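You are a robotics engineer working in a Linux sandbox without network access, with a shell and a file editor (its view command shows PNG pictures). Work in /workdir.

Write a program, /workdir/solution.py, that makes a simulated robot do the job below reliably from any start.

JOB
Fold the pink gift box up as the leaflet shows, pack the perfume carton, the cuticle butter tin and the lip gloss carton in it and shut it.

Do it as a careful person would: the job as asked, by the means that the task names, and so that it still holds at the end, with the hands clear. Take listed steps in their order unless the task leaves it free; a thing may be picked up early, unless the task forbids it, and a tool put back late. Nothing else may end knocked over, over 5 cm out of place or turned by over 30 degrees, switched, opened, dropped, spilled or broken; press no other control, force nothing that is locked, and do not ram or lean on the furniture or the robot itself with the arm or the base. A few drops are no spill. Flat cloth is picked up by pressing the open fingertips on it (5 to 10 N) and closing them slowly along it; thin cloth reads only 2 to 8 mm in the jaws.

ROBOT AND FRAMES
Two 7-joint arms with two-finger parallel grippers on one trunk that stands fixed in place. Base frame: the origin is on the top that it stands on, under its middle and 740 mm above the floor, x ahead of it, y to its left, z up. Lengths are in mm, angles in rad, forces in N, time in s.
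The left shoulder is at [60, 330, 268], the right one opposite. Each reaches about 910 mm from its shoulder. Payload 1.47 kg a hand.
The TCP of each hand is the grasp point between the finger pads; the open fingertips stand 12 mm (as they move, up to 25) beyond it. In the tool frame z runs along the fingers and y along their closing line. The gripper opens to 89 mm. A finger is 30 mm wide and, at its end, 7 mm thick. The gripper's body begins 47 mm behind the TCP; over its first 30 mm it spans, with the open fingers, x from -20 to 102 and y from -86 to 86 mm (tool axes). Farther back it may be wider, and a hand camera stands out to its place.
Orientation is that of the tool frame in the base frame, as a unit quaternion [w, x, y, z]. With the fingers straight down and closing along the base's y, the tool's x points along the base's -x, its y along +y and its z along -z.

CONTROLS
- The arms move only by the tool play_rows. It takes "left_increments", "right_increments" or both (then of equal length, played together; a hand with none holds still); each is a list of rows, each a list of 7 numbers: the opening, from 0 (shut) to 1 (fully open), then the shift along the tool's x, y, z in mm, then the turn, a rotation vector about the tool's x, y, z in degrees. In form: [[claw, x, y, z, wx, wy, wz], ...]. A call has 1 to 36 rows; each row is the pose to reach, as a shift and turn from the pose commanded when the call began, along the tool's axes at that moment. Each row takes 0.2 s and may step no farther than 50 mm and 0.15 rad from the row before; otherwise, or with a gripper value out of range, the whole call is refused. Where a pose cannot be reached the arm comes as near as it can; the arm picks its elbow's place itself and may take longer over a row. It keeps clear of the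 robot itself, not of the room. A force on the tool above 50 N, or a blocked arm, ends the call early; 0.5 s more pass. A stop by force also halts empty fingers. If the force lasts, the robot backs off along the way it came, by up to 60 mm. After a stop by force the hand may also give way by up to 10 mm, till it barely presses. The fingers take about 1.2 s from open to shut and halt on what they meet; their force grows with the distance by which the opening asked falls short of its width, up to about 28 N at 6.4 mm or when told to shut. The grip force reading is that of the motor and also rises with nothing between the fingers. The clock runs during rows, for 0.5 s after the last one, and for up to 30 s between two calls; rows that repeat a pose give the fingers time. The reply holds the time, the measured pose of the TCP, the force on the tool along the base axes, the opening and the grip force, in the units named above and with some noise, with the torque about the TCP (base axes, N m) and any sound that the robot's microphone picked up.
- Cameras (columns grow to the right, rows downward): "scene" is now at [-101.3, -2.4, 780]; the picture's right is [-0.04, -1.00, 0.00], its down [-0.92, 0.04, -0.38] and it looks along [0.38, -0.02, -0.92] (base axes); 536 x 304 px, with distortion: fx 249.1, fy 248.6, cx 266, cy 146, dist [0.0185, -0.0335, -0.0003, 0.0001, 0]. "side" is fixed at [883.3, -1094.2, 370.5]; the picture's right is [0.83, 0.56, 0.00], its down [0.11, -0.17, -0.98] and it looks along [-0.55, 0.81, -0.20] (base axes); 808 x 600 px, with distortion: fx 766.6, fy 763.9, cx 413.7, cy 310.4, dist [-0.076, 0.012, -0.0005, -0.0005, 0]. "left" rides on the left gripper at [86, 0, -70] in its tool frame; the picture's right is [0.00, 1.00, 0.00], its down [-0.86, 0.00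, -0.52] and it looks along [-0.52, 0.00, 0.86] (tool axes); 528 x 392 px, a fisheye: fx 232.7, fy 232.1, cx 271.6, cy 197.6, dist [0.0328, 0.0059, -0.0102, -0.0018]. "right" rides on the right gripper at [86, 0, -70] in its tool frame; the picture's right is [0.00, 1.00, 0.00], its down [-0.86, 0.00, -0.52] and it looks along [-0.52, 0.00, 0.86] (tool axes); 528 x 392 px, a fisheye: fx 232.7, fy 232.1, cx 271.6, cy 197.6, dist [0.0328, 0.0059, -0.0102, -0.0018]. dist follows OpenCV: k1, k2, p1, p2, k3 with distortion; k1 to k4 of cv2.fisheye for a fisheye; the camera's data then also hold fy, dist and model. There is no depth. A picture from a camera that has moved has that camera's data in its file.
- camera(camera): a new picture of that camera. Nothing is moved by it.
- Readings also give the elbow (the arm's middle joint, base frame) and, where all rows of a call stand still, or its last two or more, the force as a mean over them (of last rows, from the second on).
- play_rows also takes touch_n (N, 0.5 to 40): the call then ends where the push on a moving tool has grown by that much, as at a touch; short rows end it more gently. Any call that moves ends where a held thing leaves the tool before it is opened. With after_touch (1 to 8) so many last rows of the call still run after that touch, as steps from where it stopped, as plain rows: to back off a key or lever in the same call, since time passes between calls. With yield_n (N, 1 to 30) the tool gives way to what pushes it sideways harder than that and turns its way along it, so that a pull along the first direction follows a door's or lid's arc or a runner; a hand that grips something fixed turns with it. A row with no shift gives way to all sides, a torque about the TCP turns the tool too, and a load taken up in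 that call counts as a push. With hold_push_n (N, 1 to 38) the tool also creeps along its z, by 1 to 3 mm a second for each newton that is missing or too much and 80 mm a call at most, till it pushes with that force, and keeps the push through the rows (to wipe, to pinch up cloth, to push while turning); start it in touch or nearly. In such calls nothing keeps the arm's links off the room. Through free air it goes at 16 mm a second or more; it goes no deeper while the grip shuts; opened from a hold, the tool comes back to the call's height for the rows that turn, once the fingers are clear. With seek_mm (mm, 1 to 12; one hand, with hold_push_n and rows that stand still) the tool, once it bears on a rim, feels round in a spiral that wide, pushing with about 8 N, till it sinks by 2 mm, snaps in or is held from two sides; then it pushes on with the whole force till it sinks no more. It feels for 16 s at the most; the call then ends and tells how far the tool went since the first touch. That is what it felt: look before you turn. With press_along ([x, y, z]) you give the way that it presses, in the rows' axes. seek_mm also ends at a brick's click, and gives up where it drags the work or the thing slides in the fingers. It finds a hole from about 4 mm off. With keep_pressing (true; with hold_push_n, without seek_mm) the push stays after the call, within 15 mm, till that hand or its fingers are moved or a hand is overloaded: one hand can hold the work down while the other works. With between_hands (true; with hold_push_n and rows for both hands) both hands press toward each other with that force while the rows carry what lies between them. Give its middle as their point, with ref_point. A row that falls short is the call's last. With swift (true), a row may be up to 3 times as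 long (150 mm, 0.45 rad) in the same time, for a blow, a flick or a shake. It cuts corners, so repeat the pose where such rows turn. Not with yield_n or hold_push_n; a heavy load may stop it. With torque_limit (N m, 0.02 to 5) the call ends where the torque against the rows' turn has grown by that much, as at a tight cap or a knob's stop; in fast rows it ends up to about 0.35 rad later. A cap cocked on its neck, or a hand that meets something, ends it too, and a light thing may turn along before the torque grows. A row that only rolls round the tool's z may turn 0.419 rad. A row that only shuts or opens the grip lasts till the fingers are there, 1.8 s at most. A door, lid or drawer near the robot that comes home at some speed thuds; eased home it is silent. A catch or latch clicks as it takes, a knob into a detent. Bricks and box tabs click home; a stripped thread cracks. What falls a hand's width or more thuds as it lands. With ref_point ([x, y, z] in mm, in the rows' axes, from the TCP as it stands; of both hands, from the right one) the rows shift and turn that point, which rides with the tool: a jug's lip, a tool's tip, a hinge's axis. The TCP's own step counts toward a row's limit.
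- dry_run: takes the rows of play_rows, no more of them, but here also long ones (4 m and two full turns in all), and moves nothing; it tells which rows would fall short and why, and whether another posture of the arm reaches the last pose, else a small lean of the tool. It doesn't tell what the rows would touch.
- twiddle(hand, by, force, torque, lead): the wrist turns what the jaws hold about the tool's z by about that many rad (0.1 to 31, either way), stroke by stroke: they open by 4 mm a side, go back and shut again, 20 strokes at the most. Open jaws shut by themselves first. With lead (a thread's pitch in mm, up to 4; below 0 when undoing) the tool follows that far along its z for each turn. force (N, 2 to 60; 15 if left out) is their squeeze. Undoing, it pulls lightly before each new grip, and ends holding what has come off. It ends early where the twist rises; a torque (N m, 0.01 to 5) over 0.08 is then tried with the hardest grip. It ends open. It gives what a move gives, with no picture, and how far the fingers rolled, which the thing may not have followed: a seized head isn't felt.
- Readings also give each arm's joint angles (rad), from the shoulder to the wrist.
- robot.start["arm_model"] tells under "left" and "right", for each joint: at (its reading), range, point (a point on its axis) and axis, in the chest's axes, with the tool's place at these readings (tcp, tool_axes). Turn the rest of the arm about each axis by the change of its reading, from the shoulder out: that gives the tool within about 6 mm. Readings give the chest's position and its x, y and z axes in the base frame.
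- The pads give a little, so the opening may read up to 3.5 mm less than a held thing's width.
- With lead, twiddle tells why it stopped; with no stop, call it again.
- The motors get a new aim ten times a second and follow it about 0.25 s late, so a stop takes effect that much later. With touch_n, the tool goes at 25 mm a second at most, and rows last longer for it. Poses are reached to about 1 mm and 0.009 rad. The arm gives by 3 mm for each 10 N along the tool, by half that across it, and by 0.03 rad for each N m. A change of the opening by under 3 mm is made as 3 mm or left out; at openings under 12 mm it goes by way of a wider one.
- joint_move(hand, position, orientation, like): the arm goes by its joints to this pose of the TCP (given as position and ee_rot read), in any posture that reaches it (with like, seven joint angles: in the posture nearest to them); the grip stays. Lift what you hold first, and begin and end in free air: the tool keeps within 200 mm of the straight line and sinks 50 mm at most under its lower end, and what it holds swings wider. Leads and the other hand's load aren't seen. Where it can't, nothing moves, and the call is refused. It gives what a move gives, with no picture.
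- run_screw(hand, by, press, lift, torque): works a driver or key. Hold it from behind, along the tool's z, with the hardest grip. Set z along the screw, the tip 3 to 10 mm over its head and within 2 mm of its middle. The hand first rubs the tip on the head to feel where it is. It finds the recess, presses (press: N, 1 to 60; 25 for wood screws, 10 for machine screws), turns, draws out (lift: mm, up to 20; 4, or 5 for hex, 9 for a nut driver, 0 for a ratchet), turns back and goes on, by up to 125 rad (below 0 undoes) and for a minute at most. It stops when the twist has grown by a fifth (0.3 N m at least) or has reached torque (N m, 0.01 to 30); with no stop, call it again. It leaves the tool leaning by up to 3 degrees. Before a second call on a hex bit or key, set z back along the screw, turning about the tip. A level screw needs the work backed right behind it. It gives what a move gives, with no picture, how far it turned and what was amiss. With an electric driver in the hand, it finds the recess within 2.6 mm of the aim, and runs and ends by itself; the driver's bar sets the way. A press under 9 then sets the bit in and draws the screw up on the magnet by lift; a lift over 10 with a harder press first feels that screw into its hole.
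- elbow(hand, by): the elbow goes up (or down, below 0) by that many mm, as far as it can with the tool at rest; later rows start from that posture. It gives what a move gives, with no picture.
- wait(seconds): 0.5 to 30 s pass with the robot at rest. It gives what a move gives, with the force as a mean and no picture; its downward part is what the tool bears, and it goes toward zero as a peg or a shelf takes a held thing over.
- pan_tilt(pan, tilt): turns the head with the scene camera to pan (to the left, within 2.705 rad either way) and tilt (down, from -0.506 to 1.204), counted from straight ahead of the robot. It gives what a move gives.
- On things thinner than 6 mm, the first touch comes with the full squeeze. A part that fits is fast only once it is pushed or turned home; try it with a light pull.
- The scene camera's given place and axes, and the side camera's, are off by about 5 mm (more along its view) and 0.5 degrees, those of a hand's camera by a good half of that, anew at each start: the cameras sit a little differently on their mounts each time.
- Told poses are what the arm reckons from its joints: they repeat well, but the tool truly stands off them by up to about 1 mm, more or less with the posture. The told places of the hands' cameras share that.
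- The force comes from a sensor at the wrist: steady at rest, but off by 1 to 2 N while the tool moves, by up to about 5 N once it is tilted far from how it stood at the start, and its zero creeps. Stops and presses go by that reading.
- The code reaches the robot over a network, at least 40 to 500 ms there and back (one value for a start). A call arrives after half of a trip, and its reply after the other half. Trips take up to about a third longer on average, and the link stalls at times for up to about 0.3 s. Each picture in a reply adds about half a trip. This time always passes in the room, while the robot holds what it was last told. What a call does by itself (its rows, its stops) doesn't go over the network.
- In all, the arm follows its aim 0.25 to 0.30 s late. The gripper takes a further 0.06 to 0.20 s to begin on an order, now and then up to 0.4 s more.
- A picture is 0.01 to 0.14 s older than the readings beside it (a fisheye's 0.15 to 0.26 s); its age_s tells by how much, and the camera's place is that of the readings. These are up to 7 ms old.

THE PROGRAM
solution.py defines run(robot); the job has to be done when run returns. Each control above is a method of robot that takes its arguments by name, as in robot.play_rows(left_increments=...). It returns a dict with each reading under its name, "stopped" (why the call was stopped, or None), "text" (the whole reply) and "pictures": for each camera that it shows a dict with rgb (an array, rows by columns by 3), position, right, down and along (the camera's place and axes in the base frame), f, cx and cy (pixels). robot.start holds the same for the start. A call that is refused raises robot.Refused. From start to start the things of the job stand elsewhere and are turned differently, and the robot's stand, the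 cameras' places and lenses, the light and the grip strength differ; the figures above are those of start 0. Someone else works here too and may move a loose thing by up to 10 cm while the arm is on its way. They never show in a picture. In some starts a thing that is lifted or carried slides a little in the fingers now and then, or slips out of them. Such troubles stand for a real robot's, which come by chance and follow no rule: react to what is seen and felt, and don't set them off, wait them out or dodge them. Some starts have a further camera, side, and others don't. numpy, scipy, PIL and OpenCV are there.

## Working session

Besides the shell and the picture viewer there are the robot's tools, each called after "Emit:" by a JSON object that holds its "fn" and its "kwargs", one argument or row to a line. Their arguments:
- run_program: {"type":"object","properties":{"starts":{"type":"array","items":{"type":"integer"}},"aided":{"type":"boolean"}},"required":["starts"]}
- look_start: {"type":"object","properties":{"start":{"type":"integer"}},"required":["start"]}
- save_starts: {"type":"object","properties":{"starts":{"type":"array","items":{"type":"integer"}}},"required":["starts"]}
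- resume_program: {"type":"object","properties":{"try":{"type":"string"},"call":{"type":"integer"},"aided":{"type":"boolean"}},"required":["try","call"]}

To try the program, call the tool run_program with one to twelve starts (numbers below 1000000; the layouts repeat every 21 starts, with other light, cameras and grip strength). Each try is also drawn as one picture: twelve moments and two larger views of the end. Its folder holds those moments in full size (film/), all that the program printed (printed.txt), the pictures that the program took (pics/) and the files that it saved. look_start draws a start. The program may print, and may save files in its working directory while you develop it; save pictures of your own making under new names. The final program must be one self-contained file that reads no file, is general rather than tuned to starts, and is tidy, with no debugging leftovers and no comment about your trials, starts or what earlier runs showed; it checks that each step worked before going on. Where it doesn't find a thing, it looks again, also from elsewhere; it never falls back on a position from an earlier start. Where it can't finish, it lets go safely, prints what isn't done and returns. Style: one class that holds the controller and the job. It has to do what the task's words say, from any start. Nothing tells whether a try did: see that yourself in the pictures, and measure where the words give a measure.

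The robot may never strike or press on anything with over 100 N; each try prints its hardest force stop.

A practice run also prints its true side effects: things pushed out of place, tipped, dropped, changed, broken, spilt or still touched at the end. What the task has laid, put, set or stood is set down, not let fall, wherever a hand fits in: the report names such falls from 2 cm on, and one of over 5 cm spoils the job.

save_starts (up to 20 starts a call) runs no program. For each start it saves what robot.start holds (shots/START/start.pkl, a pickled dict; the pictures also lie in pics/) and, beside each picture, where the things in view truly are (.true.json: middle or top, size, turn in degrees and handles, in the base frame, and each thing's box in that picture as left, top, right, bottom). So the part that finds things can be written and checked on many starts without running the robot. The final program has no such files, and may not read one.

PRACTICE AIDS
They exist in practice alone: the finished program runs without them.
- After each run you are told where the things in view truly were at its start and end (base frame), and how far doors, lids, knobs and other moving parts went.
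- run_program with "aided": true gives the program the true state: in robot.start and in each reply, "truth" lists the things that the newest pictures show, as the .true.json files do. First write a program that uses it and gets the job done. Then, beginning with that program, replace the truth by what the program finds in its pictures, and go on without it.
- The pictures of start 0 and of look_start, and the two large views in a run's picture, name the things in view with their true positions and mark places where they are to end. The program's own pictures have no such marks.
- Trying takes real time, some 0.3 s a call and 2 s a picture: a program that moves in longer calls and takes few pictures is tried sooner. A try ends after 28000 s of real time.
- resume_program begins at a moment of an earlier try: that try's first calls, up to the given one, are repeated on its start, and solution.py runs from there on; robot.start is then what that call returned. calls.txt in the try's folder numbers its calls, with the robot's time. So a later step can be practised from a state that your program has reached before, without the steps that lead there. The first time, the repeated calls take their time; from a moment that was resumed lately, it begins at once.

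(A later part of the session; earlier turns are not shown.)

```bash
cd /workdir && wc -l src/*.py aid.py sim.py && cat src/d_see.py
```

```text
   233 src/a_base.py
   192 src/a_bb_vision.py
    25 src/a_c_class.py
   149 src/b_move.py
   334 src/c_plan.py
   306 src/d_see.py
   646 src/e_job.py
    78 aid.py
   106 sim.py
  2069 total
    # ---- Seeing

    def mounted(self, view, mounts):
        """A view with its camera shifted and turned on its mount."""
        axes = np.column_stack([view[key] for key in ('right', 'down', 'along')])
        shift, swing = mounts.reshape(-1, 2, 3)[CAMERAS.index(view['name'])]
        return {**view, 'position': view['told'] + axes @ shift,
                'axes': axes @ Rotation.from_rotvec(np.radians(swing)).as_matrix()}

    @staticmethod
    def blinds(camera, arms):
        """Of the balls round the post and both arms, those that may hide things from a camera."""
        return np.vstack([POST[:None if camera in HANDS else 9], *(arms[hand][16 * (hand == camera):] for hand in HANDS)])

    def view(self, camera, picture=None):
        picture = picture or self.call('camera', camera=camera)['pictures'][camera]
        balls = self.blinds(camera, {hand: self.arm(hand) for hand in HANDS})
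        return self.mounted({**picture, 'name': camera, 'told': np.array(picture['position']),
                             'maps': colours(picture['rgb']), 'balls': balls}, self.mounts)

    @staticmethod
    def slopes(shape, frames, state):
        """How a shape's rims move with each number of its state."""
        here = rim(shape, frames(state))
        return np.array([(rim(shape, frames(state + .1 * step)) - here) * 10 for step in np.eye(len(state))])

    def unhidden(self, view, points):
        """Which points a camera has in sight, and not behind a part of the box."""
        return in_sight(view, points) & ~covers(BLANK, box_frames(self.box_state()), view['position'], points - view['position'], .98)

    def sight_lines(self, view, shape, frames, slopes):
        """The points of an outline that a camera has in sight, the way across it at each, how far they move that
        way with the shape's state and the cameras' mounts, and the size of a pixel there."""
        on, points, across = contour(shape, frames, view['position'])
        seen = self.unhidden(view, points) if shape is not BLANK and self.locked else in_sight(view, points)
        points, across, rays = points[seen], across[seen], points[seen] - view['position']
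        mounts = np.zeros((len(points), len(CAMERAS), 6))
        mounts[:, CAMERAS.index(view['name'])] = -np.c_[across @ view['axes'], np.radians(cross(rays, across)) @ view['axes']]
        rates = np.c_[dot(slopes[:, on][:, seen], across).T, mounts.reshape(len(points), 6 * len(CAMERAS))]
        return points, across, rates, np.linalg.norm(rays, axis=1) / view['f']

    def fit(self, views, shape, frames, colour, state, doubt, expected=None):
        """Adjust the state of a shape until its outline lies on the edges of a colour in the pictures.

        `expected` and `doubt` are the mean and the spread of what was known before.
        """
        count = len(state)
        expected = np.r_[state if expected is None else expected, self.mounts]
        state = np.r_[state, self.mounts]
        known = np.linalg.inv(block_diag(np.diag(np.square(doubt)), self.mount_doubt))
        for span in (16, 12, 8, 6, 4, 4, 4):
            now, slopes = frames(state[:count]), self.slopes(shape, frames, state[:count])
            rows = []
            for view in (self.mounted(view, state[count:]) for view in views):
                points, across, rates, pixel = self.sight_lines(view, shape, now, slopes)
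                offsets, clear = find_edges(view, colour, points, across, span) if len(points) else (pixel, pixel)
                rows.append(np.c_[rates, offsets * pixel, clear, np.hypot(pixel * max(span / 3, EDGE_NOISE), MODEL_NOISE)])
            latest, rows = len(rows[-1]), np.vstack(rows)
            rates, (offsets, clear, noise), step = rows[:, :-3], rows[:, -3:].T, np.zeros(len(state))
            for scale in (3, 2, 1.3, 1, 1):
                weights = clear / (1 + ((offsets - rates @ step) / scale / noise) ** 2) ** 2 / noise ** 2
                covariance = np.linalg.inv(known + rates.T * weights @ rates)
                step = covariance @ (rates.T @ (weights * offsets) + known @ (expected - state))
            state = state + step
        found = (clear > .5) & (abs(offsets - rates @ step) < noise)
        return Fit(state[:count], state[count:], covariance, found.sum() / (len(found) + 4),
                   found[len(found) - latest:].sum() / (latest + 4), len(found))

    def viewpoints(self, hand, centre):
        """Poses of a hand, beginning with the one that it has, from which its camera may see a spot on the table."""
        poses = [self.goal[hand]]
        for bearing, (out, height, lean), roll in itertools.product(
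                range(0, 360, 30), ((50, 200, 0), (70, 320, 0), (170, 270, 10), (260, 230, 25), (150, 430, 0), (280, 400, 15)),
                (-70, 0, 70)):
            away = np.array([cos(bearing), sin(bearing), 0])
            R = aim((cos(bearing + roll), sin(bearing + roll)), away * lean)
            poses.append(Pose(centre * [1, 1, 0] + away * out + Z * height - R @ self.lenses[hand]['position'], R, poses[0].o))
        return poses

    def best_view(self, shape, frames, state, covariance, wanted, taken):
        """Go where a hand's camera best brings the doubt about a shape down to what is wanted, and take a picture."""
        now, slopes, known = frames(state), self.slopes(shape, frames, state), np.linalg.inv(covariance)
        options = []
        for hand in set(HANDS) - self.busy:
            poses, lens = self.viewpoints(hand, rim(shape, now).mean(0)), self.lenses[hand]
            stack = self.stack(poses)
            costs, balls = self.arm_cost(hand, stack)
            costs += shortfall(self.gap(balls[:, :-4], self.card(10)), 45, 15)
            costs += .3 + np.linalg.norm(stack.p - stack.p[0], axis=1) / 800 + (1 - stack.R[:, :, 0] @ stack.R[0, :, 0]) / 8
            costs[0], other = 0, {OTHER[hand]: self.arm(OTHER[hand])}
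            for k in np.argsort(costs)[:90]:
                eye = poses[k].p + poses[k].R @ lens['position']
                if costs[k] > 3 or any(view['name'] == hand and np.linalg.norm(view['told'] - eye) < 70 for view in taken):
                    continue
                view = {**lens, 'position': eye, 'axes': poses[k].R @ lens['axes'],
                        'balls': self.blinds(hand, {hand: balls[k], **other})}
                *_, rates, pixel = self.sight_lines(view, shape, now, slopes)
                after = np.linalg.inv(known + rates.T * (.5 / np.hypot(pixel * EDGE_NOISE, MODEL_NOISE) ** 2) @ rates)
                excess = np.log(np.maximum(np.sqrt(np.diag(after)) / wanted, .8) / .8).sum()
                options.append((excess + .5 * costs[k], k, hand, poses[k]))
        for _, k, hand, pose in sorted(options, key=lambda option: option[:3])[:4]:
            with contextlib.suppress(Blocked):
                if k:
                    self.travel(hand, pose)
                return self.view(hand)
        return self.view('scene')

    def scan_creases(self, views, state, expected, doubt):
        """Try all angles for the creases in much doubt, and keep those at which the box covers the most pink."""
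        sights, centre = [], rim(BLANK, box_frames(state)).mean(0)
        for view in views:
            ahead = unit(centre - view['position'])
            right = unit(cross(ahead, view['axes'][:, 1]))
            points = centre + grid(*[np.sinh(np.linspace(-1.5, 1.5, 70)) * 170] * 2) @ [right, cross(ahead, right), Z]
            points = points[in_sight(view, points)]
            if len(points):
                score = (2 * ramp(view['maps']['pink'], .25, .55) - 1) * view['maps']['lit']
                sights.append((view['position'], points - view['position'], sample(score, project(view, points[None]))[0]))

        def merit(trial):
            frames = box_frames(trial)
            return (sum(score[covers(BLANK, frames, eye, rays)].sum() for eye, rays, score in sights)
                    - 6 * np.log1p(((trial - expected) / doubt) ** 2).sum())
        loose = [k for k in range(3, len(state)) if doubt[k] >= 8]
        for k in loose * min(len(loose), 2):
            angles = np.r_[state[k], expected[k], np.arange(-32, 113, 8)]
            state = max((np.where(np.arange(len(state)) == k, angle, state) for angle in angles), key=merit)
        return state

    def box_state(self):
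        return np.r_[self.place, [self.folds[name] for name in CREASES]]

    def expect(self, changes):
        """Note the angle to which each of some creases is being brought, and by how much it may miss that."""
        for name, (angle, doubt) in changes.items():
            self.folds[name] = self.folds[name] if angle is None else angle
            self.doubts[name] = max(doubt, self.doubts.get(name, 0))

    def play_in(self, crease):
        """By how much a crease may move while it is left alone."""
        firm = self.locked and crease in ('front', 'back') or crease[1] in self.locked and crease[0] != 'wing'
        return .2 if firm or abs(self.folds[crease]) < 3 else 1.5

    def look(self, within=.7, calibrate=False):
        """Find the box's place and the creases that are in doubt, from as many viewpoints as that takes.

        While the blank is flat, its pictures also tell how the cameras sit on their mounts.
        """
        expected = state = self.box_state()
        doubt = np.r_[30, 30, 15, [self.doubts.get(name, self.play_in(name)) for name in CREASES]]
        wanted = np.r_[within, within, within / 2, np.where(doubt[3:] > 4, 1.5, np.inf),
                       np.tile([.7, .7, .7, .15, .15, .15], 2) if calibrate else [np.inf] * 12, [np.inf] * 6]
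        covariance, views = block_diag(np.diag(doubt ** 2), self.mount_doubt), []

        def attempt(pictures, anew):
            place = self.search_box(pictures, state, 150, state[2] + np.arange(-48, 49, 6))[0] if anew else state[:3]
            mean = np.r_[place, expected[3:]]
            start = self.scan_creases(pictures, np.r_[place, state[3:]], mean, doubt)
            return pictures, self.fit(pictures, BLANK, box_frames, 'pink', start, doubt, mean)
        for _ in range(8):
            views.append(self.best_view(BLANK, box_frames, state, covariance, wanted, views))
            fits = [attempt(views, False)]
            if fits[0][1].latest < .6:  # The box may have been moved, even since the picture before.
                fits += [attempt(views[first:], True) for first in {0, len(views) - 1}]
            kept, fit = max(fits, key=lambda option: option[1].latest + .15 * (len(option[0]) == len(views)))
            self.note('view', views[-1]['name'], fit)
            if fit.share > .45:
                gain = np.log(np.maximum(np.diag(covariance) / wanted ** 2, 1)
                              / np.maximum(np.diag(fit.covariance) / wanted ** 2, 1)).sum()
                views, state, covariance = kept, fit.state, fit.covariance
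                self.place = state[:3]
                settled = (np.diag(covariance) < wanted ** 2).all() and len(views) > (doubt[3:].max() >= 8)
                if fit.latest > .5 and (settled or gain < .5 and len(views) > 2):
                    break
        if fit.share <= .45:
            raise Failed('the box cannot be made out')
        self.note('looked', views, expected, doubt, fit)
        self.folds.update(zip(CREASES, state[3:]))
        self.doubts = {}
        if abs(state[3:]).max() < 1:
            self.mounts, self.mount_doubt = fit.mounts, covariance[len(state):, len(state):]

    def find_table(self, views):
        """The table's top is an oblong with wood just inside its edges and none just outside. The blank lies in front."""
        shape = solid([rectangle(*TABLE)], 1, 25)
        marks = [(shape.points * [1, 1, 0] - way * 28 * shape.outs, lambda maps, way=way: way * (2 * maps['table'] - 1), 1)
                 for way in (1, -1)]
        found, score = search(views, marks, self.place, 560, np.arange(0, 180, 1.5), 16)
        self.table = self.fit(views, shape, lying(-1), 'table', found, (20, 20, 2)).state
        self.table[2] += 180 * (self.local(self.place * [1, 1, 0], self.table)[1] > 0)
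        return score

    def find_leaflet(self, views):
        """The leaflet is a leaning board with pink drawings on white that faces the table's front."""
        width, depth, height = LEAFLET
        slope, length = np.degrees(np.arctan2(height, depth)), np.hypot(depth, height)

        def drawings(maps):
            ink = ramp(maps['pink'], .3, .7)
            return np.minimum(blur(ink, 5), blur((1 - ink) * (1 - maps['wood']) * maps['lit'], 5)) * 4 - maps['wood']
        board = grid(np.linspace(-.47, .47, 12) * width, np.linspace(.04, .8, 8) * length) @ turn(X, slope).T
        around = np.vstack([grid(np.linspace(-.5, .5, 12) * width, [-12]),
                            grid([-width / 2 - 15, width / 2 + 15], np.linspace(0, 200, 6)) @ turn(X, slope).T])
        marks = [(board, drawings, 1), (around, lambda maps: maps['wood'], .4)]
        found, score = search(views, marks, self.table, TABLE[0] / 2, self.table[2] + np.arange(-30, 31, 3), 10)
        shape = solid([np.array(rectangle(width, length)) + [0, length / 2]], 1, 12)
        self.leaflet = self.fit(views, shape, lying(0, slope), 'grey', found, (12, 12, 3)).state
        return score

    def find_tray(self, views):
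        """The tray is a grey oblong on the wood, with teal and purple on it."""
        def colourful(maps):
            return blur(ramp(np.maximum(maps['cuticle butter tin'], maps['lip gloss carton']), .4, .8), 2)
        length, width = TRAY
        face = grid(np.linspace(-.45, .45, 8) * length, np.linspace(-.43, .43, 4) * width, 8)
        around = solid([rectangle(length + 28, width + 28)], 0, 25).points
        marks = [(face, lambda maps: -maps['wood'] - ramp(maps['pink'], .4, .7) * ramp(maps['lip gloss carton'], .4, .2), 2),
                 (around, lambda maps: maps['wood'], 1), (grid(np.linspace(-.42, .42, 15) * length, [0], 20), colourful, 1)]
        found, score = search(views, marks, self.table, TABLE[0] / 2 + 60, np.arange(0, 180, 6), 8)
        shape = solid([rectangle(length, width, 16)], 10, 10)
        self.tray = self.fit(views, shape, lying(), 'grey', found, (10, 10, 5)).state
        return score

    def find_room(self, views):
        """Find the table, the leaflet and the tray. Returns how well each was seen."""
        return self.find_table(views), self.find_leaflet(views), self.find_tray(views)

    def search_box(self, views, centre, distance, yaws):
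        def pink(maps):
            return ramp(maps['pink'], .25, .55) - maps['wood']
        frames = box_frames(np.r_[0, 0, 0, [self.folds[name] for name in CREASES]])
        within = rim(BLANK._replace(points=BLANK.points - 8 * BLANK.outs), frames)[::2]
        around = rim(BLANK._replace(points=BLANK.points + 10 * BLANK.outs), frames)
        around = around[(around[:, 2] < 9) & ~covers(BLANK, frames, Z * 1e4, around - Z * 1e4)][::2]
        marks = [(within, pink, 1), (around, lambda maps: -pink(maps), len(around) / len(within))]
        return search(views, marks[:1 + (len(around) > 0)], centre, distance, yaws, 8)

    def sight(self, name, view, centre, distance):
        """Look within a distance of `centre` for a present's colour, framed by the edges of its top. Note its place if it is there."""
        present = PRESENTS[name]
        shape, frames = present_shape(present)
        top, oblong = rim(shape, frames(np.zeros(3))), present.length > present.width
        face, ring = np.vstack([top - 4 * shape.outs, top * [.5, .3, 1]]), top + 7 * shape.outs
        rows, columns = np.indices(view['rgb'].shape[:2])
        tint = view['maps'][name] * framed(view, columns, rows)
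        marks = [(face[::2], lambda maps: tint, 1), (ring[::2], lambda maps: -tint, .8),
                 (top[::2], lambda maps: cv2.dilate(maps['edge'], np.ones((5, 5))), 1)]
        place, _ = search([view], marks, centre, distance, np.arange(0, 180, 6 if oblong else 180), 3)

        def shown(points):
            """Those of the present's points that are in sight, and not just past the edge of something in front of them."""
            world = spread(points, place)
            return points[self.unhidden(view, world) & self.unhidden(view, world + 12 * unit((view['position'] - world) * [1, 1, 0]))]
        for _ in range(3):
            rays = spread(ring, place) - view['position']  # The present's own flanks may show its colour too.
            beside = ring[~np.any([covers(shape, lying(z)(place), view['position'], rays) for z in range(1, 18, 4)], 0)]
            marks = [(shown(top), lambda maps: maps['edge'], 1), (shown(face), lambda maps: tint, .5),
                     (beside[in_sight(view, spread(beside, place))], lambda maps: -tint, .7)]
            if len(marks[0][0]) < .5 * len(top) or not all(len(points) for points, *_ in marks):
                self.note('sight', name, place, 0, *np.zeros((3, 1)), view)
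                return False
            place, score = search([view], marks, place, 20, place[2] + np.arange(-9, 10, 1.5) * oblong, 1)
        edges, within, without = (sample(score(view['maps']), project(view, spread(points, place)[None])) for points, score, _ in marks)
        self.note('sight', name, place, score, edges[0], within[0], -without[0], view)
        there = np.mean(edges > .5) > .85 and within.mean() > .12 - 3 * without.mean()
        if there:
            self.presents[name] = place
        return there

    def locate(self, name):
        """Look for a present where it should be, then on the tray, in the box and between the two, then all round."""
        shape, frames = present_shape(PRESENTS[name])
        covariance = block_diag(np.diag([400., 400, 100]), self.mount_doubt)
        wanted, taken = np.r_[.6, .6, [np.inf] * 19], []
        last, between = self.hints.get(name, self.tray), (self.tray + self.place) / 2
        around = [between + shift for shift in grid((-220, 220), (-220, 220))]
        for place in (last, last, self.tray, self.place, between, *around):
            taken.append(self.best_view(shape, frames, place, covariance, wanted, taken))
            for other in PRESENTS:
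                self.sight(other, taken[-1], place, 220)
            if name in self.presents:
                return
        raise Failed(f'the {name} cannot be found')

    def survey(self):
        """Find the table, the leaflet, the tray and the blank. If one is not seen, the arms move and look again."""
        views = [self.view(camera, self.reading['pictures'][camera]) for camera in CAMERAS]
        for attempt in range(4):
            for pan in np.radians([-140, -70, 0, 70, 140]):
                self.call('pan_tilt', pan=pan, tilt=1.2)
                views.append(self.view('scene'))
            self.place, score = self.search_box(views, (100, 0), 560, np.arange(0, 360, 6))
            scores = [score, *self.find_room(views)]
            self.note('survey', scores, views)
            if np.all(np.greater(scores, (.55, .4, .25, .45))):
                break
            for hand in HANDS:
                self.stand_aside(hand, *[self.arm(OTHER[hand])] * 2, shun=self.goal[hand].p)
                views.append(self.view(hand))
        else:
            raise Failed('the blank, the leaflet or the tray of presents cannot be found')
        self.place = self.fit(views, BLANK, box_frames, 'pink', self.box_state(), [20, 20, 8] + [.1] * len(CREASES)).state[:3]
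        self.call('pan_tilt', pan=float(np.radians(heading(self.place - [-160, 0, 0]))), tilt=1.1)
        self.look(calibrate=True)
        self.find_room([self.mounted(view, self.mounts) for view in views])
```

```bash
cd /workdir && cat aid.py && cat sm.py && cat sights.py
```

```text
import sys,pickle,time,traceback; sys.path.insert(0,'/workdir')
from job import *
import job
np.set_printoptions(precision=1,suppress=True,linewidth=220)
NAMES={'front wall':'front','back wall':'back','lid':'lid','tuck flap':'tuck'}
for sn,s in (('right',1),('left',-1)):
    for a,b in (('front ear','front ear'),('back ear','back ear'),('outer wall','outer'),('wall top','top'),('inner wall','inner'),('lid wing','wing')): NAMES[sn+' '+a]=(b,s)
def short(k): return k if isinstance(k,str) else ''.join(w[0] for w in k[0].split())+'+-'[k[1]<0]
ENV={9:(((21,71,46.7),(1220,800)),(-74,60,41)),2:(((333,-170,-90),(1220,800)),(395.7,-145.3,-94))}
class Aided(Packer):
    """practice wrapper: logs the truth"""
    quiet=False
    def __init__(s,robot):
        s.t0=time.time(); s.full=open('full.txt','w'); pics=robot.start.setdefault('pictures',{})
        for h in HANDS:
            if h not in pics: pics[h]=pickle.load(open('/workdir/shots/0/start.pkl','rb'))['pictures'][h]
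        super().__init__(robot); s.true={}; s.tf={}; s.fresh={}; s.log=[]; s.n=0; s.take(robot.start); s.sounds=[]; s.shown={}
    def take(s,rep):
        tr=rep.get('truth') or []
        if isinstance(tr,dict): tr=tr.get('things',[])
        s.fresh={}
        for t in tr:
            n=t['name'].replace('pink gift box ',''); s.true[n]=t
            if n in NAMES: s.tf[NAMES[n]]=s.fresh[NAMES[n]]=t['now']
    def call(s,control,**a):
        s.n+=1; rep=super().call(control,**a); s.take(rep)
        s.log.append({k:v for k,v in rep.items() if k not in('pictures','truth','arm_model')})
        for l in rep['text'].split('\n'):
            if not l.startswith(('t:','left_','right_','chest','head','left joints allow','right joints allow','stops so far')) and 'as much as was asked' not in l and l.strip() and control!='camera' and l!='stopped: None': 'hardest' in l or s.say('  !',l[:150],loud='held thing' not in l and 'hardest' not in l and 'stopped in' not in l)
        return rep
    def tplace(s):
        b=s.true['pink gift box']; return np.array([*b['centre'][:2],b['yaw']],float)
    def tstate(s): return np.r_[s.tplace(),[s.tf.get(n,0) for n in CREASES]]
    def err(s,x,names=None):
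        e=x-s.tstate(); b=s.local(np.r_[x[:2],0],s.tplace())
        return f'err u{b[0]:+.1f} v{b[1]:+.1f} y{wrap(e[2]):+.1f} '+' '.join(f'{short(n)}={t:.0f}{d:+.0f}' for k,(n,t,d) in enumerate(zip(CREASES,s.tstate()[3:],e[3:])) if abs(d)>2.5 or (names is not None and names[k]))
    def note(s,*a):
        if a[0]=='plan' and a[1]=='route' and a[3]<1.5: return
        if a[0]=='plan':
            if a[1] not in ('slide',): s.say(*[round(x,1) if isinstance(x,float) else x for x in a[1:]],loud=a[1]=='route' and a[3]>4)
        elif a[0]=='survey': pickle.dump([{k:v for k,v in w.items() if k!='maps'} for w in a[2]],open('surveyviews.pkl','wb')); s.say('survey',np.array(a[1],float).round(2).tolist(),s.table,s.leaflet,s.tray,s.place)
        elif a[0]=='step': s.say('STEP',a[1],loud=False); s.save(f'./at{s.n:04d}.pkl')
        elif a[0]=='view': s.say(' view',a[1],'%.2f %.2f'%(a[2].share,a[2].latest),a[2].count,s.err(a[2].state),loud=False)
        elif a[0]=='sight':
            _,n,sc,fit,view=a; t=s.true.get(n); e=t and np.r_[fit.state[:2]-t['centre'][:2],wrap(2*(fit.state[2]-t['yaw']))/2*(n[0]!='c')]
            s.say(' sight',n[:4],view['name'],'%.2f %.2f'%(sc,fit.share),fit.count,e,t and s.local(np.array(t['centre']),s.tplace()),t and (round(wrap(t['yaw']-s.tplace()[2])),t['tilt']),loud=bool(t and sc>1.3 and fit.share>.45 and abs(e).max()>5))
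        elif a[0]=='confirm': s.say(' confirm',a[1],'%.2f'%a[2].share,a[2].count,s.err(a[2].state),loud=a[2].share<.5)
        elif a[0]=='looked':
            _,views,exp,doubt,fit=a; e=fit.state-s.tstate(); s.say('look',len(views),'%.2f'%fit.share,s.tplace(),s.err(fit.state,doubt[3:]>4),loud=abs(e[:2]).max()>3 or abs(e[3:]).max()>8)
            pickle.dump(dict(views=[{k:v for k,v in w.items() if k!='maps'} for w in views],expected=exp,doubt=doubt,truth=s.tstate(),mounts=s.mounts,mount_doubt=s.mount_doubt,n=s.n,table=s.table),open(f'look{s.n:04d}.pkl','wb'))
        else: s.say(*a,'|',' '.join(f'{short(k)}={v:.0f}' for k,v in s.fresh.items() if abs(v-s.shown.get(k,0))>.8),'|',*[f'{h[0]}{np.round(s.local(s.force(h)+[*s.place[:2],0],s.place))}' for h in HANDS],s.tplace(),loud=False); s.shown.update({k:v for k,v in s.fresh.items() if abs(v-s.shown.get(k,0))>.8})
    def say(s,*a,loud=True):
        print(f'#{s.n} [{time.time()-s.t0:.0f}/{time.process_time():.0f}]'+'*'*bool(loud),*a,file=s.full,flush=True)
        if not s.quiet or loud and s.quiet!=2: print(f'#{s.n}',*a)
    KEEP=('place','folds','table','leaflet','tray','goal','true','tf','n','mounts','mount_doubt','lenses','doubts','presents','hints','packing_sides','packed','busy','locked','creased','clicks','caution','picked')
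    def save(s,name): pickle.dump({k:getattr(s,k) for k in s.KEEP if hasattr(s,k)},open(name if '/' in name else f'/workdir/v/{name}.pkl','wb'))
    def restore(s,name):
        for k,v in pickle.load(open(name if '/' in name else f'/workdir/v/{name}.pkl','rb')).items(): setattr(s,k,v[0] if k=='table' and isinstance(v,tuple) else v)
    def items(s): print('   items',*[f"{n[:4]} {s.local(np.array(s.true[n]['centre']),s.tplace())} yaw {wrap(s.true[n]['yaw']-s.tplace()[2]):.0f} tilt {s.true[n]['tilt']}" for n in PRESENTS if n in s.true])
def main(cls):
    def deco(f):
        def run(robot):
            d=cls(robot)
            try: f(d)
            except (Blocked,Failed) as e: print('BLOCKED',d.n,e,[np.round(d.reading[h+'_joint angles'],2).tolist() for h in HANDS]); print(''.join(traceback.format_exc().split('\n')[3:12:2])[:600])
            pickle.dump(d.log,open('log.pkl','wb'))
        return run
    return deco
def regoal(d):
    d.goal={h:d.measured(h)._replace(o=d.measured(h).o) for h in HANDS}

def whole(d):
    """the whole job; the program's own prints go to the log"""
    import builtins
    d.quiet=2; job.print=lambda *a: d.say('PRINT',*a)
    try: d.work()
    except Exception: d.say('CRASH',traceback.format_exc()[-700:].replace('\n',' | ')); builtins.print('CRASH')
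    d.save(f'./at{d.n:04d}.pkl')
"""sm.py RUN [from to]: compact story of a run"""
import sys,re
a,b=(int(sys.argv[2]),int(sys.argv[3])) if len(sys.argv)>3 else (0,99999)
out=[]; last=None
for l in open(f'/workdir/runs/{sys.argv[1]}/full.txt'):
    m=re.match(r'#(\d+) \[(\d+)/(\d+)\](\*?) (.*)',l.rstrip())
    if not m: continue
    n,t,c,loud,x=m.groups(); n=int(n); last=(n,t,c)
    if not a<=n<=b: continue
    if x.startswith('STEP'): out.append(f'\n#{n} {x[5:]}:')
    elif x.startswith('PRINT'): out.append(f'<{n} '+re.sub(r'Trying again to [^:]*: |; the commanded pose.*','',x[6:])[:110]+'>')
    elif x.startswith('CRASH'): out.append(x[-400:])
    elif x.startswith('drag'): out.append('t' if not x.endswith(' 0') else 'd')
    elif x.startswith('carry'): out.append('c')
    elif re.match(r'[\d.]+ (left|right) \[',x): s=x.split(); out.append(s[0]+s[1][0])
    elif 'heard' in x or 'leant' in x: out.append(x.strip()[2:40])
s=' '.join(out); s=re.sub(r'(?:[\d.]+[lr] ([dt]) )',r'\1',s)
print(sys.argv[1],'calls/wall/cpu',last,s)
"""dataset of present sightings: python sights.py RUN.. -> v/sights.pkl"""
import re,glob,sys,json,pickle,os
from PIL import Image
from job import *
FULL={n[:4].strip():n for n in PRESENTS}
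def nums(s): return np.array(s.split(),float)
def collect(run):
    pics=[p[:-5] for p in sorted(glob.glob(run+'/pics/*.json')) if not os.path.basename(p).startswith('000') and 'true' not in p]
    calls=[int(l.split()[0]) for l in open(run+'/calls.txt') if l.split()[-1]=='camera']
    log=pickle.load(open(run+'/log.pkl','rb')); first=int(re.match(r'#(\d+)',open(run+'/full.txt').readline())[1]); first=first if first>30 else 0
    calls=calls[-len(pics):]; off=len(log)+first-int(open(run+'/calls.txt').readlines()[-1].split()[0])
    pic={c+off:p for c,p in zip(calls,pics)}; ats=sorted(glob.glob(run+'/at*.pkl')); out={}
    for l in open(run+'/full.txt'):
        m=re.match(r'#(\d+) \S+ look \d+ \S+ \[([^\]]*)\]',l)
        if m: place=nums(m[2])
        m=re.match(r'#(\d+) \S+ +sight (\w+) +(\w+) ([\d.-]+) ([\d.]+) (\d+) \[([^\]]*)\] \[([^\]]*)\] \((-?\d+), (\d+)',l)
        if m and int(m[1]) in pic:
            n=int(m[1]); at=pickle.load(open([a for a in ats if int(a[-8:-4])<=n][-1],'rb'))
            e=out.setdefault(n,dict(run=run,n=n,pic=pic[n],name=m[3],reading=[r for r in log[:n-first] if 'left_ee_rot' in r][-1],place=place,state={k:at[k] for k in('folds','mounts','mount_doubt','tray','table')},true={},old={}))
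            q=nums(m[8]); e['true'][FULL[m[2]]]=np.r_[spread(q[None],place)[0,:2],place[2]+int(m[9]),q[2],int(m[10]),abs(q[0])<90 and abs(q[1])<55]; e['old'][FULL[m[2]]]=(float(m[4]),float(m[5]),nums(m[7]))
    return list(out.values())
def setup(e):
    d=Packer.__new__(Packer); d.__dict__.update(e['state']); d.place=e['place']; d.reading=e['reading']; d.locked={1,-1}; d.presents={}; d.note=lambda *a:setattr(d,'last',a)
    pic=json.load(open(e['pic']+'.json')); pic['rgb']=np.array(Image.open(e['pic']+'.png').convert('RGB'))
    return d,d.view(e['name'],pic)
if __name__=='__main__':
    E=[e for r in sys.argv[1:] for run in sorted(glob.glob(f'runs/{r}_*')) if os.path.exists(run+'/log.pkl') for e in collect(run)]
    rng=np.random.default_rng(0)
    for e in E: e['centre']={n:t[:3]+rng.uniform(-1,1,3)*(5 if len(e['true'])==1 else 100) for n,t in e['true'].items()}
    pickle.dump(E,open('v/sights.pkl','wb')); print(len(E))
```

```bash
cd /workdir && sed -n 1,330p src/e_job.py
```

```text
    # ---- Ways of touching the card

    @staticmethod
    def at_edge(hinge, out, radius, angle, lag=0., lean=0., kink=0.):
        """Shut fingers with their narrow side behind a flap's edge, and their tips `lag` past that edge."""
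        out = np.array([*out, 0.])
        edge = np.array([*hinge, CARD / 2]) + radius * (out * cos(angle) + Z * sin(angle))
        slope = min(lean, 90 - angle - kink)
        point = edge - lag * (out * sin(slope) + Z * cos(slope)) + (out * sin(angle) - Z * cos(angle)) * CARD / 2
        point[2] = max(point[2], 2.5 + 30 * sin(lean))
        return tip_at(point, aim(out, out * lean), x=-15)

    def behind(self, panel, spot, R, folds):
        """Shut fingers against the outer face of a panel, at a spot (u, v) of the flat blank."""
        turned, shift = panel_frames({**self.folds, **folds})[panel]
        normal = np.clip(-4 * R.T @ turned[:, 2], -1, 1)
        return tip_at(turned @ [*spot, 0] + shift, R, x=-15 * normal[0], y=-11 * normal[1])

    def prepare(self, ways, shapes=()):
        """Bring the box to a place where one of the ways can be done. Returns that way and the working hand."""
        flat, planner = self.folds['front'] < 60, None
        for attempt in range(30 if flat else 6):
            (cost,), (choice,) = self.rate(ways, shapes, self.place[None])
            self.note('plan', cost, choice[1], self.place, choice[0].get('tag'))
            limit = cost - .6 - attempt * (.05 if flat else .4)
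            if limit < .2:
                return choice
            planner = planner or (self.slide_plan if flat else self.carry_plan)(ways, shapes)
            move = planner(limit)
            if move is None:
                break
            move()
            self.look()
        if move or cost > CEILING:
            raise Blocked('the box does not come to a place where the hands can work on it')
        return choice

    def carry(self, number, path):
        """Slide the box along a path of places in one of the grips on its front wall."""
        hand, hold = self.wall_grips[0][number]
        poses = [placed(hold, place) for place in path]
        self.balked.update([hand, number])
        self.travel(hand, backed(poses[0], 50), [*poses, backed(poses[-1], 50)], path)
        self.balked.subtract([hand, number])
        self.confirm(hand)
        self.take_wall(hand, hold)
        self.move(hand, *(placed(hold._replace(o=0), place) for place in path[1:]), step=20, rest=1)
        self.place = path[-1]
        self.grip(hand, hold.o)
        self.withdraw(hand, 50)

    def drag(self, spots, shift, twist):
        """Press the open fingertips on one of the spots of the flat blank, and shift or twist it. It lags behind."""
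        parts, options = np.linspace(0, 1, 5), []
        for hand, spot, roll in itertools.product(HANDS, spots, range(0, 360, 180 if twist else 45)):
            ways, turns = ((parts - (1 - share) / 2) / share for share in (DRAG_SHARE, TWIST_SHARE))
            places = spread(spot[None], self.place) + np.outer(ways, shift) + np.outer(self.place[2] + roll + turns * twist, Z)
            poses = placed(tip_at(Z * CARD, aim(X), OPEN), places)
            cost = max(self.stroke_cost(hand, backed(poses, height)) for height in (0, 60))
            cost += shortfall(self.off_edges(poses.p).min(), 60, 15)
            cost += np.linalg.norm(poses.p[0] - self.goal[hand].p) / 2000 + (1 - poses.R[0, :, 0] @ self.goal[hand].R[:, 0]) / 10
            options.append((cost, hand, spot, [Pose(p, R, OPEN) for p, R in zip(poses.p, poses.R)]))
        options = sorted(options, key=lambda option: option[0])
        cost, hand, spot, poses = min((option for option in options[:5] if option[0] < options[0][0] + 3),
                                      key=lambda option: option[0] + self.route(option[1], backed(option[3][0], 60), None, 2)[1] / 2)
        self.note('plan', 'drag', cost, hand, spot, shift, twist)
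        self.travel(hand, shifted(poses[0], Z * 60), poses)
        self.move(hand, shifted(poses[0], Z * 10), rest=1)
        self.touch(hand, -Z * 18)
        self.move(hand, self.goal[hand], rest=3, hold_push_n=10)
        self.place = slid(self.place, spot, shift, twist)
        self.move(hand, *(shifted(pose, self.goal[hand].p - poses[0].p) for pose in poses[1:]), step=7, hold_push_n=10)
        self.withdraw(hand, 150 if self.arm_cost(hand, backed(self.goal[hand], 150))[0] < cost + 1 else 60)

    def confirm(self, hand):
        """Check from where a hand is that nobody has moved the box since the last look."""
        state = self.box_state()
        fit = self.fit([self.view(hand)], BLANK, box_frames, 'pink', state, np.r_[3, 3, 1.5, np.full(len(CREASES), 1.5)])
        self.note('confirm', hand, fit)
        if fit.count > 20 and (fit.share < .3 or np.linalg.norm((fit.state - state)[:3] * [1, 1, 2]) > 7):
            raise Blocked('the box is not where it was')

    def take_places(self, hand, start, hold, force=0):
        """Bring one hand to where its work starts. The other one presses on the box with `force`, or else grips it."""
        holder = OTHER[hand]
        above = {hand: placed(start, self.place), holder: placed(backed(hold, 75), self.place)}
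        first = max(HANDS, key=lambda h: self.route(h, above[h], above[OTHER[h]], 0)[1] + .5 * (h == holder))
        self.travel(first, above[first], [placed(hold, self.place)] * (first == holder))
        self.busy.add(first)
        if first == hand:
            self.travel(holder, above[holder])
        self.confirm(holder)
        if force:
            self.follow(holder, [backed(shifted(hold, Z * 14), 20), shifted(hold, Z * 14)], rest=1)
            self.press(holder, force)
        else:
            self.take_wall(holder, hold)
        if first == holder:
            self.travel(hand, above[hand])
        self.busy.discard(hand)

    def take_wall(self, hand, hold):
        self.follow(hand, [backed(hold, 42)])
        self.ease(hand, hold)
        self.grip(hand, 0)
        self.busy.add(hand)

    def ease(self, hand, *poses):
        """Go through poses of the box frame where nothing should be in the way."""
        if self.follow(hand, poses, step=12, touch_n=7):
            raise Blocked(f'something is in the way of the {hand} hand')

    def let_up(self, hand):
        self.anchor = None
        if self.reading[hand + '_gripper_force'] > 15 and self.measured(hand).o > 1:
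            self.grip(hand, 34)
        self.settle(hand)
        self.withdraw(hand)

    def lift_edge(self, hand, hinge, out, radius, top, push):
        """Raise a flat flap by friction: push on its edge and swing the fingertip up round its crease.

        Returns whether the flap is still felt at the top of the swing.
        """
        outward = turn(Z, self.place[2]) @ [*out, 0]
        self.follow(hand, [shifted(self.at_edge(hinge, out, radius + 7, 0), Z * 3)], rest=2)
        zero = self.force(hand)
        self.touch(hand, -Z * 12, 2)
        level, give = self.goal[hand], self.give(hand)
        wanted = outward * (push + 1) + Z * 3
        self.move(hand, shifted(level, -outward * 7 - Z * .5), shifted(level, -outward * 7 - .7 * give @ wanted),
                  step=5, rest=1)
        self.load(hand, wanted, zero)
        start = shifted(self.goal[hand], give @ (Z * 3 + outward * push))
        rays = [outward * cos(angle) + Z * sin(angle) for angle in np.linspace(0, top, 7)[1:]]
        self.move(hand, *(shifted(start, (ray - outward) * radius - give @ ray * push) for ray in rays), rest=2)
        return (self.force(hand) - zero) @ outward > 2.5

    # ---- The steps of the leaflet

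    def fold_front(self):
        ways = []
        for side, camera in itertools.product((1, -1), (X, -X)):
            sweep = [self.at_edge((-side * 30, -54), -Y[:2], 61, angle, 15) for angle in range(14, 151, 8)]
            flick = self.at_edge((side * 50, -54), -Y[:2], 70, 0)
            ways.append(dict(side=side, sweep=sweep, work=[flick, sweep[0], sweep[9], sweep[-1]], tag=(side, camera),
                             hold=tip_at((side * 58, 22, CARD), aim(camera, (side * 22, 8)))))
        way, hand = self.prepare(ways, [{'front': 90}])
        self.take_places(hand, shifted(way['work'][0], Z * 50), way['hold'], 25)
        flat = self.folds['front'] < 10
        self.expect({'front': (86, 10), **{('front ear', side): (-8, 8) for side in (1, -1)}})
        if flat and not self.lift_edge(hand, (way['side'] * 50, -54), -Y[:2], 63, 42, 11):
            raise Blocked('the front wall slipped off the fingertip')
        clear = shifted(self.at_edge((way['side'] * 50, -54), -Y[:2], 78, 0), Z * 3)
        sweep = way['sweep']
        self.follow(hand, [shifted(clear, Z * 35), clear, shifted(sweep[0], -Y * 14), *sweep], rest=1)
        self.note('pushed')
        self.wait(8)
        self.follow(hand, [*sweep[:8:-1], shifted(sweep[9], -Y * 25), shifted(sweep[9], -Y * 25 + Z * 50)])
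        self.let_up(OTHER[hand])

    def lift_tuck(self):
        ways = [dict(u=u, work=[self.at_edge((u, 221.4), Y[:2], 63, angle) for angle in (0, 50)], tag=(u, camera, lean),
                     hold=tip_at((u, 168, CARD), aim(camera, (lean, -18))))
                for u in (-45, 45) for camera in (X, -X, -Y) for lean in (-15, 15)]
        way, hand = self.prepare(ways)
        self.take_places(hand, shifted(way['work'][0], Z * 50), way['hold'], 25)
        self.expect({'tuck': (24, 10)})
        self.lift_edge(hand, (way['u'], 221.4), Y[:2], 56.6, 52, 11)
        self.wait(3)
        self.follow(hand, [shifted(way['work'][1], Y * 35), shifted(way['work'][1], Y * 35 + Z * 30)])
        self.let_up(OTHER[hand])

    def fold_back(self):
        """Swing the back wall up by the tuck flap's edge, then push it on over by the lid."""
        ways = []
        for side, u, (spot, lean) in itertools.product((1, -1), (0, 55), ((155, 25), (203, 6))):
            hinge = (side * u, 54)
            up = [self.at_edge(hinge, Y[:2], 218, angle, 16, np.interp(angle, (20, 70), (25, 0)), 22)
                  for angle in range(6, 115, 6)]
            over = [self.at_edge(hinge, Y[:2], np.interp(angle, (90, 125, 144), (167, 135, 120)), angle, 28,
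                                 np.interp(angle, (55, 105), (25, 0))) for angle in range(42, 145, 6)]
            ways.append(dict(work=[shifted(up[0], Y * 16), *up, *over], up=up, over=over, tag=(side, u, spot),
                             hold=tip_at((side * spot, 0, CARD), aim(side * X, (side * lean, 0)), OPEN)))
        way, hand = self.prepare(ways, [{'back': 45}, {'back': 90}, {'back': 135}])
        up, over = way['up'], way['over']
        self.take_places(hand, shifted(way['work'][0], Z * 50), way['hold'], 22)
        low = self.folds['back'] < 50
        self.expect({'back': (80, 10), 'lid': (0, 8), 'tuck': (None, 8),
                     **{(part, side): (None, 6) for part in ('back ear', 'wing') for side in (1, -1)}})
        if low:
            self.follow(hand, [way['work'][0], *up], step=25)
            self.note('up')
            self.wait(5)
            self.follow(hand, [*up[:7:-1], shifted(up[7], Y * 15)], step=25)
        self.follow(hand, over, step=25)
        self.note('over')
        self.wait(8)
        self.follow(hand, [*over[:4:-1], shifted(over[5], Y * 20 + Z * 10), shifted(over[5], Y * 20 + Z * 90)], step=25)
        self.let_up(OTHER[hand])

    @staticmethod
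    def far_holds(side):
        """Grips on the front wall, away from one side."""
        return [tip_at((-side * 50, -54, 34), aim(-side * X, (-side * lean, 0)), 34.) for lean in (5, 17)]

    def fold_ear(self, side, wall):
        """Turn an ear in, past square, so that it springs back to nearly square. `wall` is -1 in front, 1 behind."""
        ear = ('back ear' if wall > 0 else 'front ear', side)
        R = aim((side, -.36), (side * 42, -24)) if wall > 0 else aim(side * X, (side * 20, 0))
        sweep = [self.behind(ear, (side * 123, wall * (86 if wall > 0 else 80)), R, {ear: angle})
                 for angle in np.linspace(self.folds[ear] - 27, 144, 13)]
        sweep[0] = shifted(sweep[0], [side * 6, 8 * (wall > 0), 0])
        entry = shifted(sweep[0], [side * 45, 0, 30])
        back = [pose for pose in sweep[::-1] if side * (pose.p + pose.R[:, 2] * 25)[0] < 118][:6]
        way, hand = self.prepare([dict(work=[entry, *sweep], hold=hold) for hold in self.far_holds(side)])
        self.take_places(hand, entry, way['hold'])
        self.expect({ear: (82, 10), PANELS[ear][0]: (None, 6), **({('wing', side): (None, 8), 'lid': (None, 4)} if wall > 0 else {})})
        self.ease(hand, sweep[0])
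        self.follow(hand, sweep[1:], step=20)
        self.note('ear')
        self.wait(8)
        self.follow(hand, back, step=20)
        self.withdraw(hand, 70)
        self.let_up(OTHER[hand])

    def lift_side(self, side):
        """Bend the end of a side flap up, so that a finger can get under it."""
        out = side * X[:2]
        work = [self.at_edge((side * 160, -12), out, radius, angle) for radius, angle in ((72, 0), (65, 60))]
        way, hand = self.prepare([dict(work=work, hold=hold) for hold in self.far_holds(side)])
        self.take_places(hand, shifted(work[0], Z * 50), way['hold'])
        self.expect({('outer', side): (None, 4), ('top', side): (3, 3), ('inner', side): (25, 10)})
        self.lift_edge(hand, (side * 160, -12), out, 65, 60, 8)
        self.wait(4)
        self.follow(hand, [shifted(work[1], side * X * 45), shifted(work[1], side * X * 45 + Z * 40)], step=25)
        self.let_up(OTHER[hand])

    def tip_lid_back(self):
        """Bend the lid back, so that it leaves room over the box."""
        ways = []
        for side in (1, -1):
            sweep = [self.at_edge((side * 55, 54), -Y[:2], 154, angle, 16) for angle in range(58, 131, 8)]
            sweep = [shifted(pose, Z * 63) for pose in sweep]
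            ways += [dict(work=[shifted(sweep[0], Z * 60), *sweep], hold=hold) for hold in self.far_holds(side)]
        way, hand = self.prepare(ways, [{'lid': -40}])
        self.take_places(hand, way['work'][0], way['hold'])
        self.expect({'lid': (-14, 10), 'tuck': (None, 6)})
        self.follow(hand, way['work'][1:], step=25)
        self.note('lid')
        self.wait(6)
        self.follow(hand, way['work'][::-1], step=30)
        self.let_up(OTHER[hand])

    @staticmethod
    def over_side(side, u, z, lean, opening=0.):
        """The hand across a side wall, leaning outward, with the edge of its inner finger's pad at (u, z)."""
        R = aim(-Y, (side * lean, -11))
        return tip_at((side * u, -10, z), R, opening, y=-np.sign(side * R[0, 1]) * opening / 2)

    def caging(self, side):
        """Poses in which the fingers close loosely round a side flap's inner wall, stand the flap up and let it sink back."""
        def along(outer, lean, opening, depth=22):
            out, across = np.array([sin(lean), cos(lean)]), np.array([-cos(lean), sin(lean)])
            crease = [93.3, CARD / 2] + 63 * np.array([cos(outer), sin(outer)]) + 7 * unit(out + 2 * np.array([cos(outer), sin(outer)]))
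            return self.over_side(side, *crease + depth * out + (opening - 3.5) * across, lean, opening)
        entry = [self.over_side(side, u, z, 44, 46.) for u, z in ((217, 82), (217, 43), (172, 43))]
        return (entry + [along(0, 44, opening) for opening in (46., 40., 34., 28., 22., 16., 11., 7.)]
                + [along(outer, 44 - outer / 2, 7.) for outer in range(12, 85, 12)]
                + [along(64, 14, 7.), along(45, 25, 7.), along(45, 25, 14.), along(45, 25, 14., 90)])

    def raising(self, side, outer):
        """Poses in which shut fingers push a half-raised side flap upright and come to stand on its ridge."""
        keys = []
        for angle in np.linspace(outer, 78, 4):
            turned, shift = panel_frames({('outer', side): angle, ('top', side): 10, ('inner', side): 35})['inner', side]
            u, _, z = turned @ [side * 171, 0, -6] + shift
            keys.append((side * u, z, np.interp(angle, (40, 78), (44, 18))))
        keys[:0] = [(keys[0][0] + out, keys[0][1] + up, keys[0][2]) for out, up in ((70, 20), (60, -15), (22, -15))]
        return [self.over_side(side, *key) for key in keys + [(91, 81, 18), (87, 76, 15)]]

    def rolling(self, side, outer):
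        """Poses in which one finger stands the outer wall up and the other one rolls the inner wall down behind it."""
        keys = [(93.3 + 48 * cos(angle) + 1.5 - 60, 1.5 + 48 * sin(angle) + 60, 45, 85) for angle in np.linspace(outer - 14, 90, 5)]
        keys += [(55, 82, 38, 51), (72, 70, 28, 26), (76, 61, 18, 21), (71, 53, 8, 25), (65, 41, 0, 31), (61, 28, 0, 35),
                 (62, 17, 0, 34), (67, 11, 0, 29), (76, 11, 0, 20), (84.8, 11, 0, 10)]
        poses = [self.over_side(side, *key) for key in keys]
        return [backed(poses[0], 55), *poses]

    def ear_hold(self, side):
        """A grip on a back ear."""
        lean = 90 - self.folds['back']
        return tip_at([side * 90, 54, CARD / 2] + turn(X, -lean) @ [0, -37, 24], aim(-Y, (0, lean - 22)), 44.)

    def clamp(self, hand, side):
        """From now on, reckon the box's place from a hand that grips one of its sides."""
        def pads():
            return backed(self.measured(hand), -15).p

        def place():
            yaw = self.place[2] + wrap(2 * (heading(self.measured(hand).R[:, 1]) - self.place[2])) / 2
            return np.r_[(pads() - turn(Z, yaw) @ spot)[:2], yaw]
        spot = [side * 90, self.local(pads(), self.place)[1], 0]
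        self.anchor = place

    def square_walls(self, hand, side, hold):
        """Swing the back wall upright by the gripped ear. Then grip the tips of both ears and press the box down.

        The ears are gripped so high above the floor that both walls stand square once the fingertips reach it.
        """
        hinge, swing = np.array([0, 54, CARD / 2]), turn(X, 89 - self.folds['back'])
        self.follow(hand, [Pose(hinge + swing @ (hold.p - hinge), swing @ hold.R, 0)], step=4, rest=3)
        self.note('nudged', self.measured(hand).o)
        self.grip(hand, hold.o)
        self.follow(hand, [tip_at((side * 90, 2.5, 15), aim(-Y, (0, -14)), hold.o)], rest=1)
        self.note('between')
        self.grip(hand, 0)
        gripped = self.measured(hand)
        if not 1.5 < gripped.o < 6:
            raise Blocked('the ears are not between the fingers')
        self.clamp(hand, side)
        self.move(hand, self.goal[hand], rest=16, hold_push_n=27, keep_pressing=True, press_along=(-Z @ gripped.R).tolist())
        self.note('square', self.measured(hand).p[2] - reach(0), self.measured(hand).p - gripped.p)

    def roll_side(self, side):
        """Stand a side flap up, crease its ridge, roll it in over the ears and press its tabs home.

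        The crease under the ridge is stiffer than the one beyond it, so it only bends when the ridge itself is pressed.
        """
        outer = self.folds['outer', side]
```

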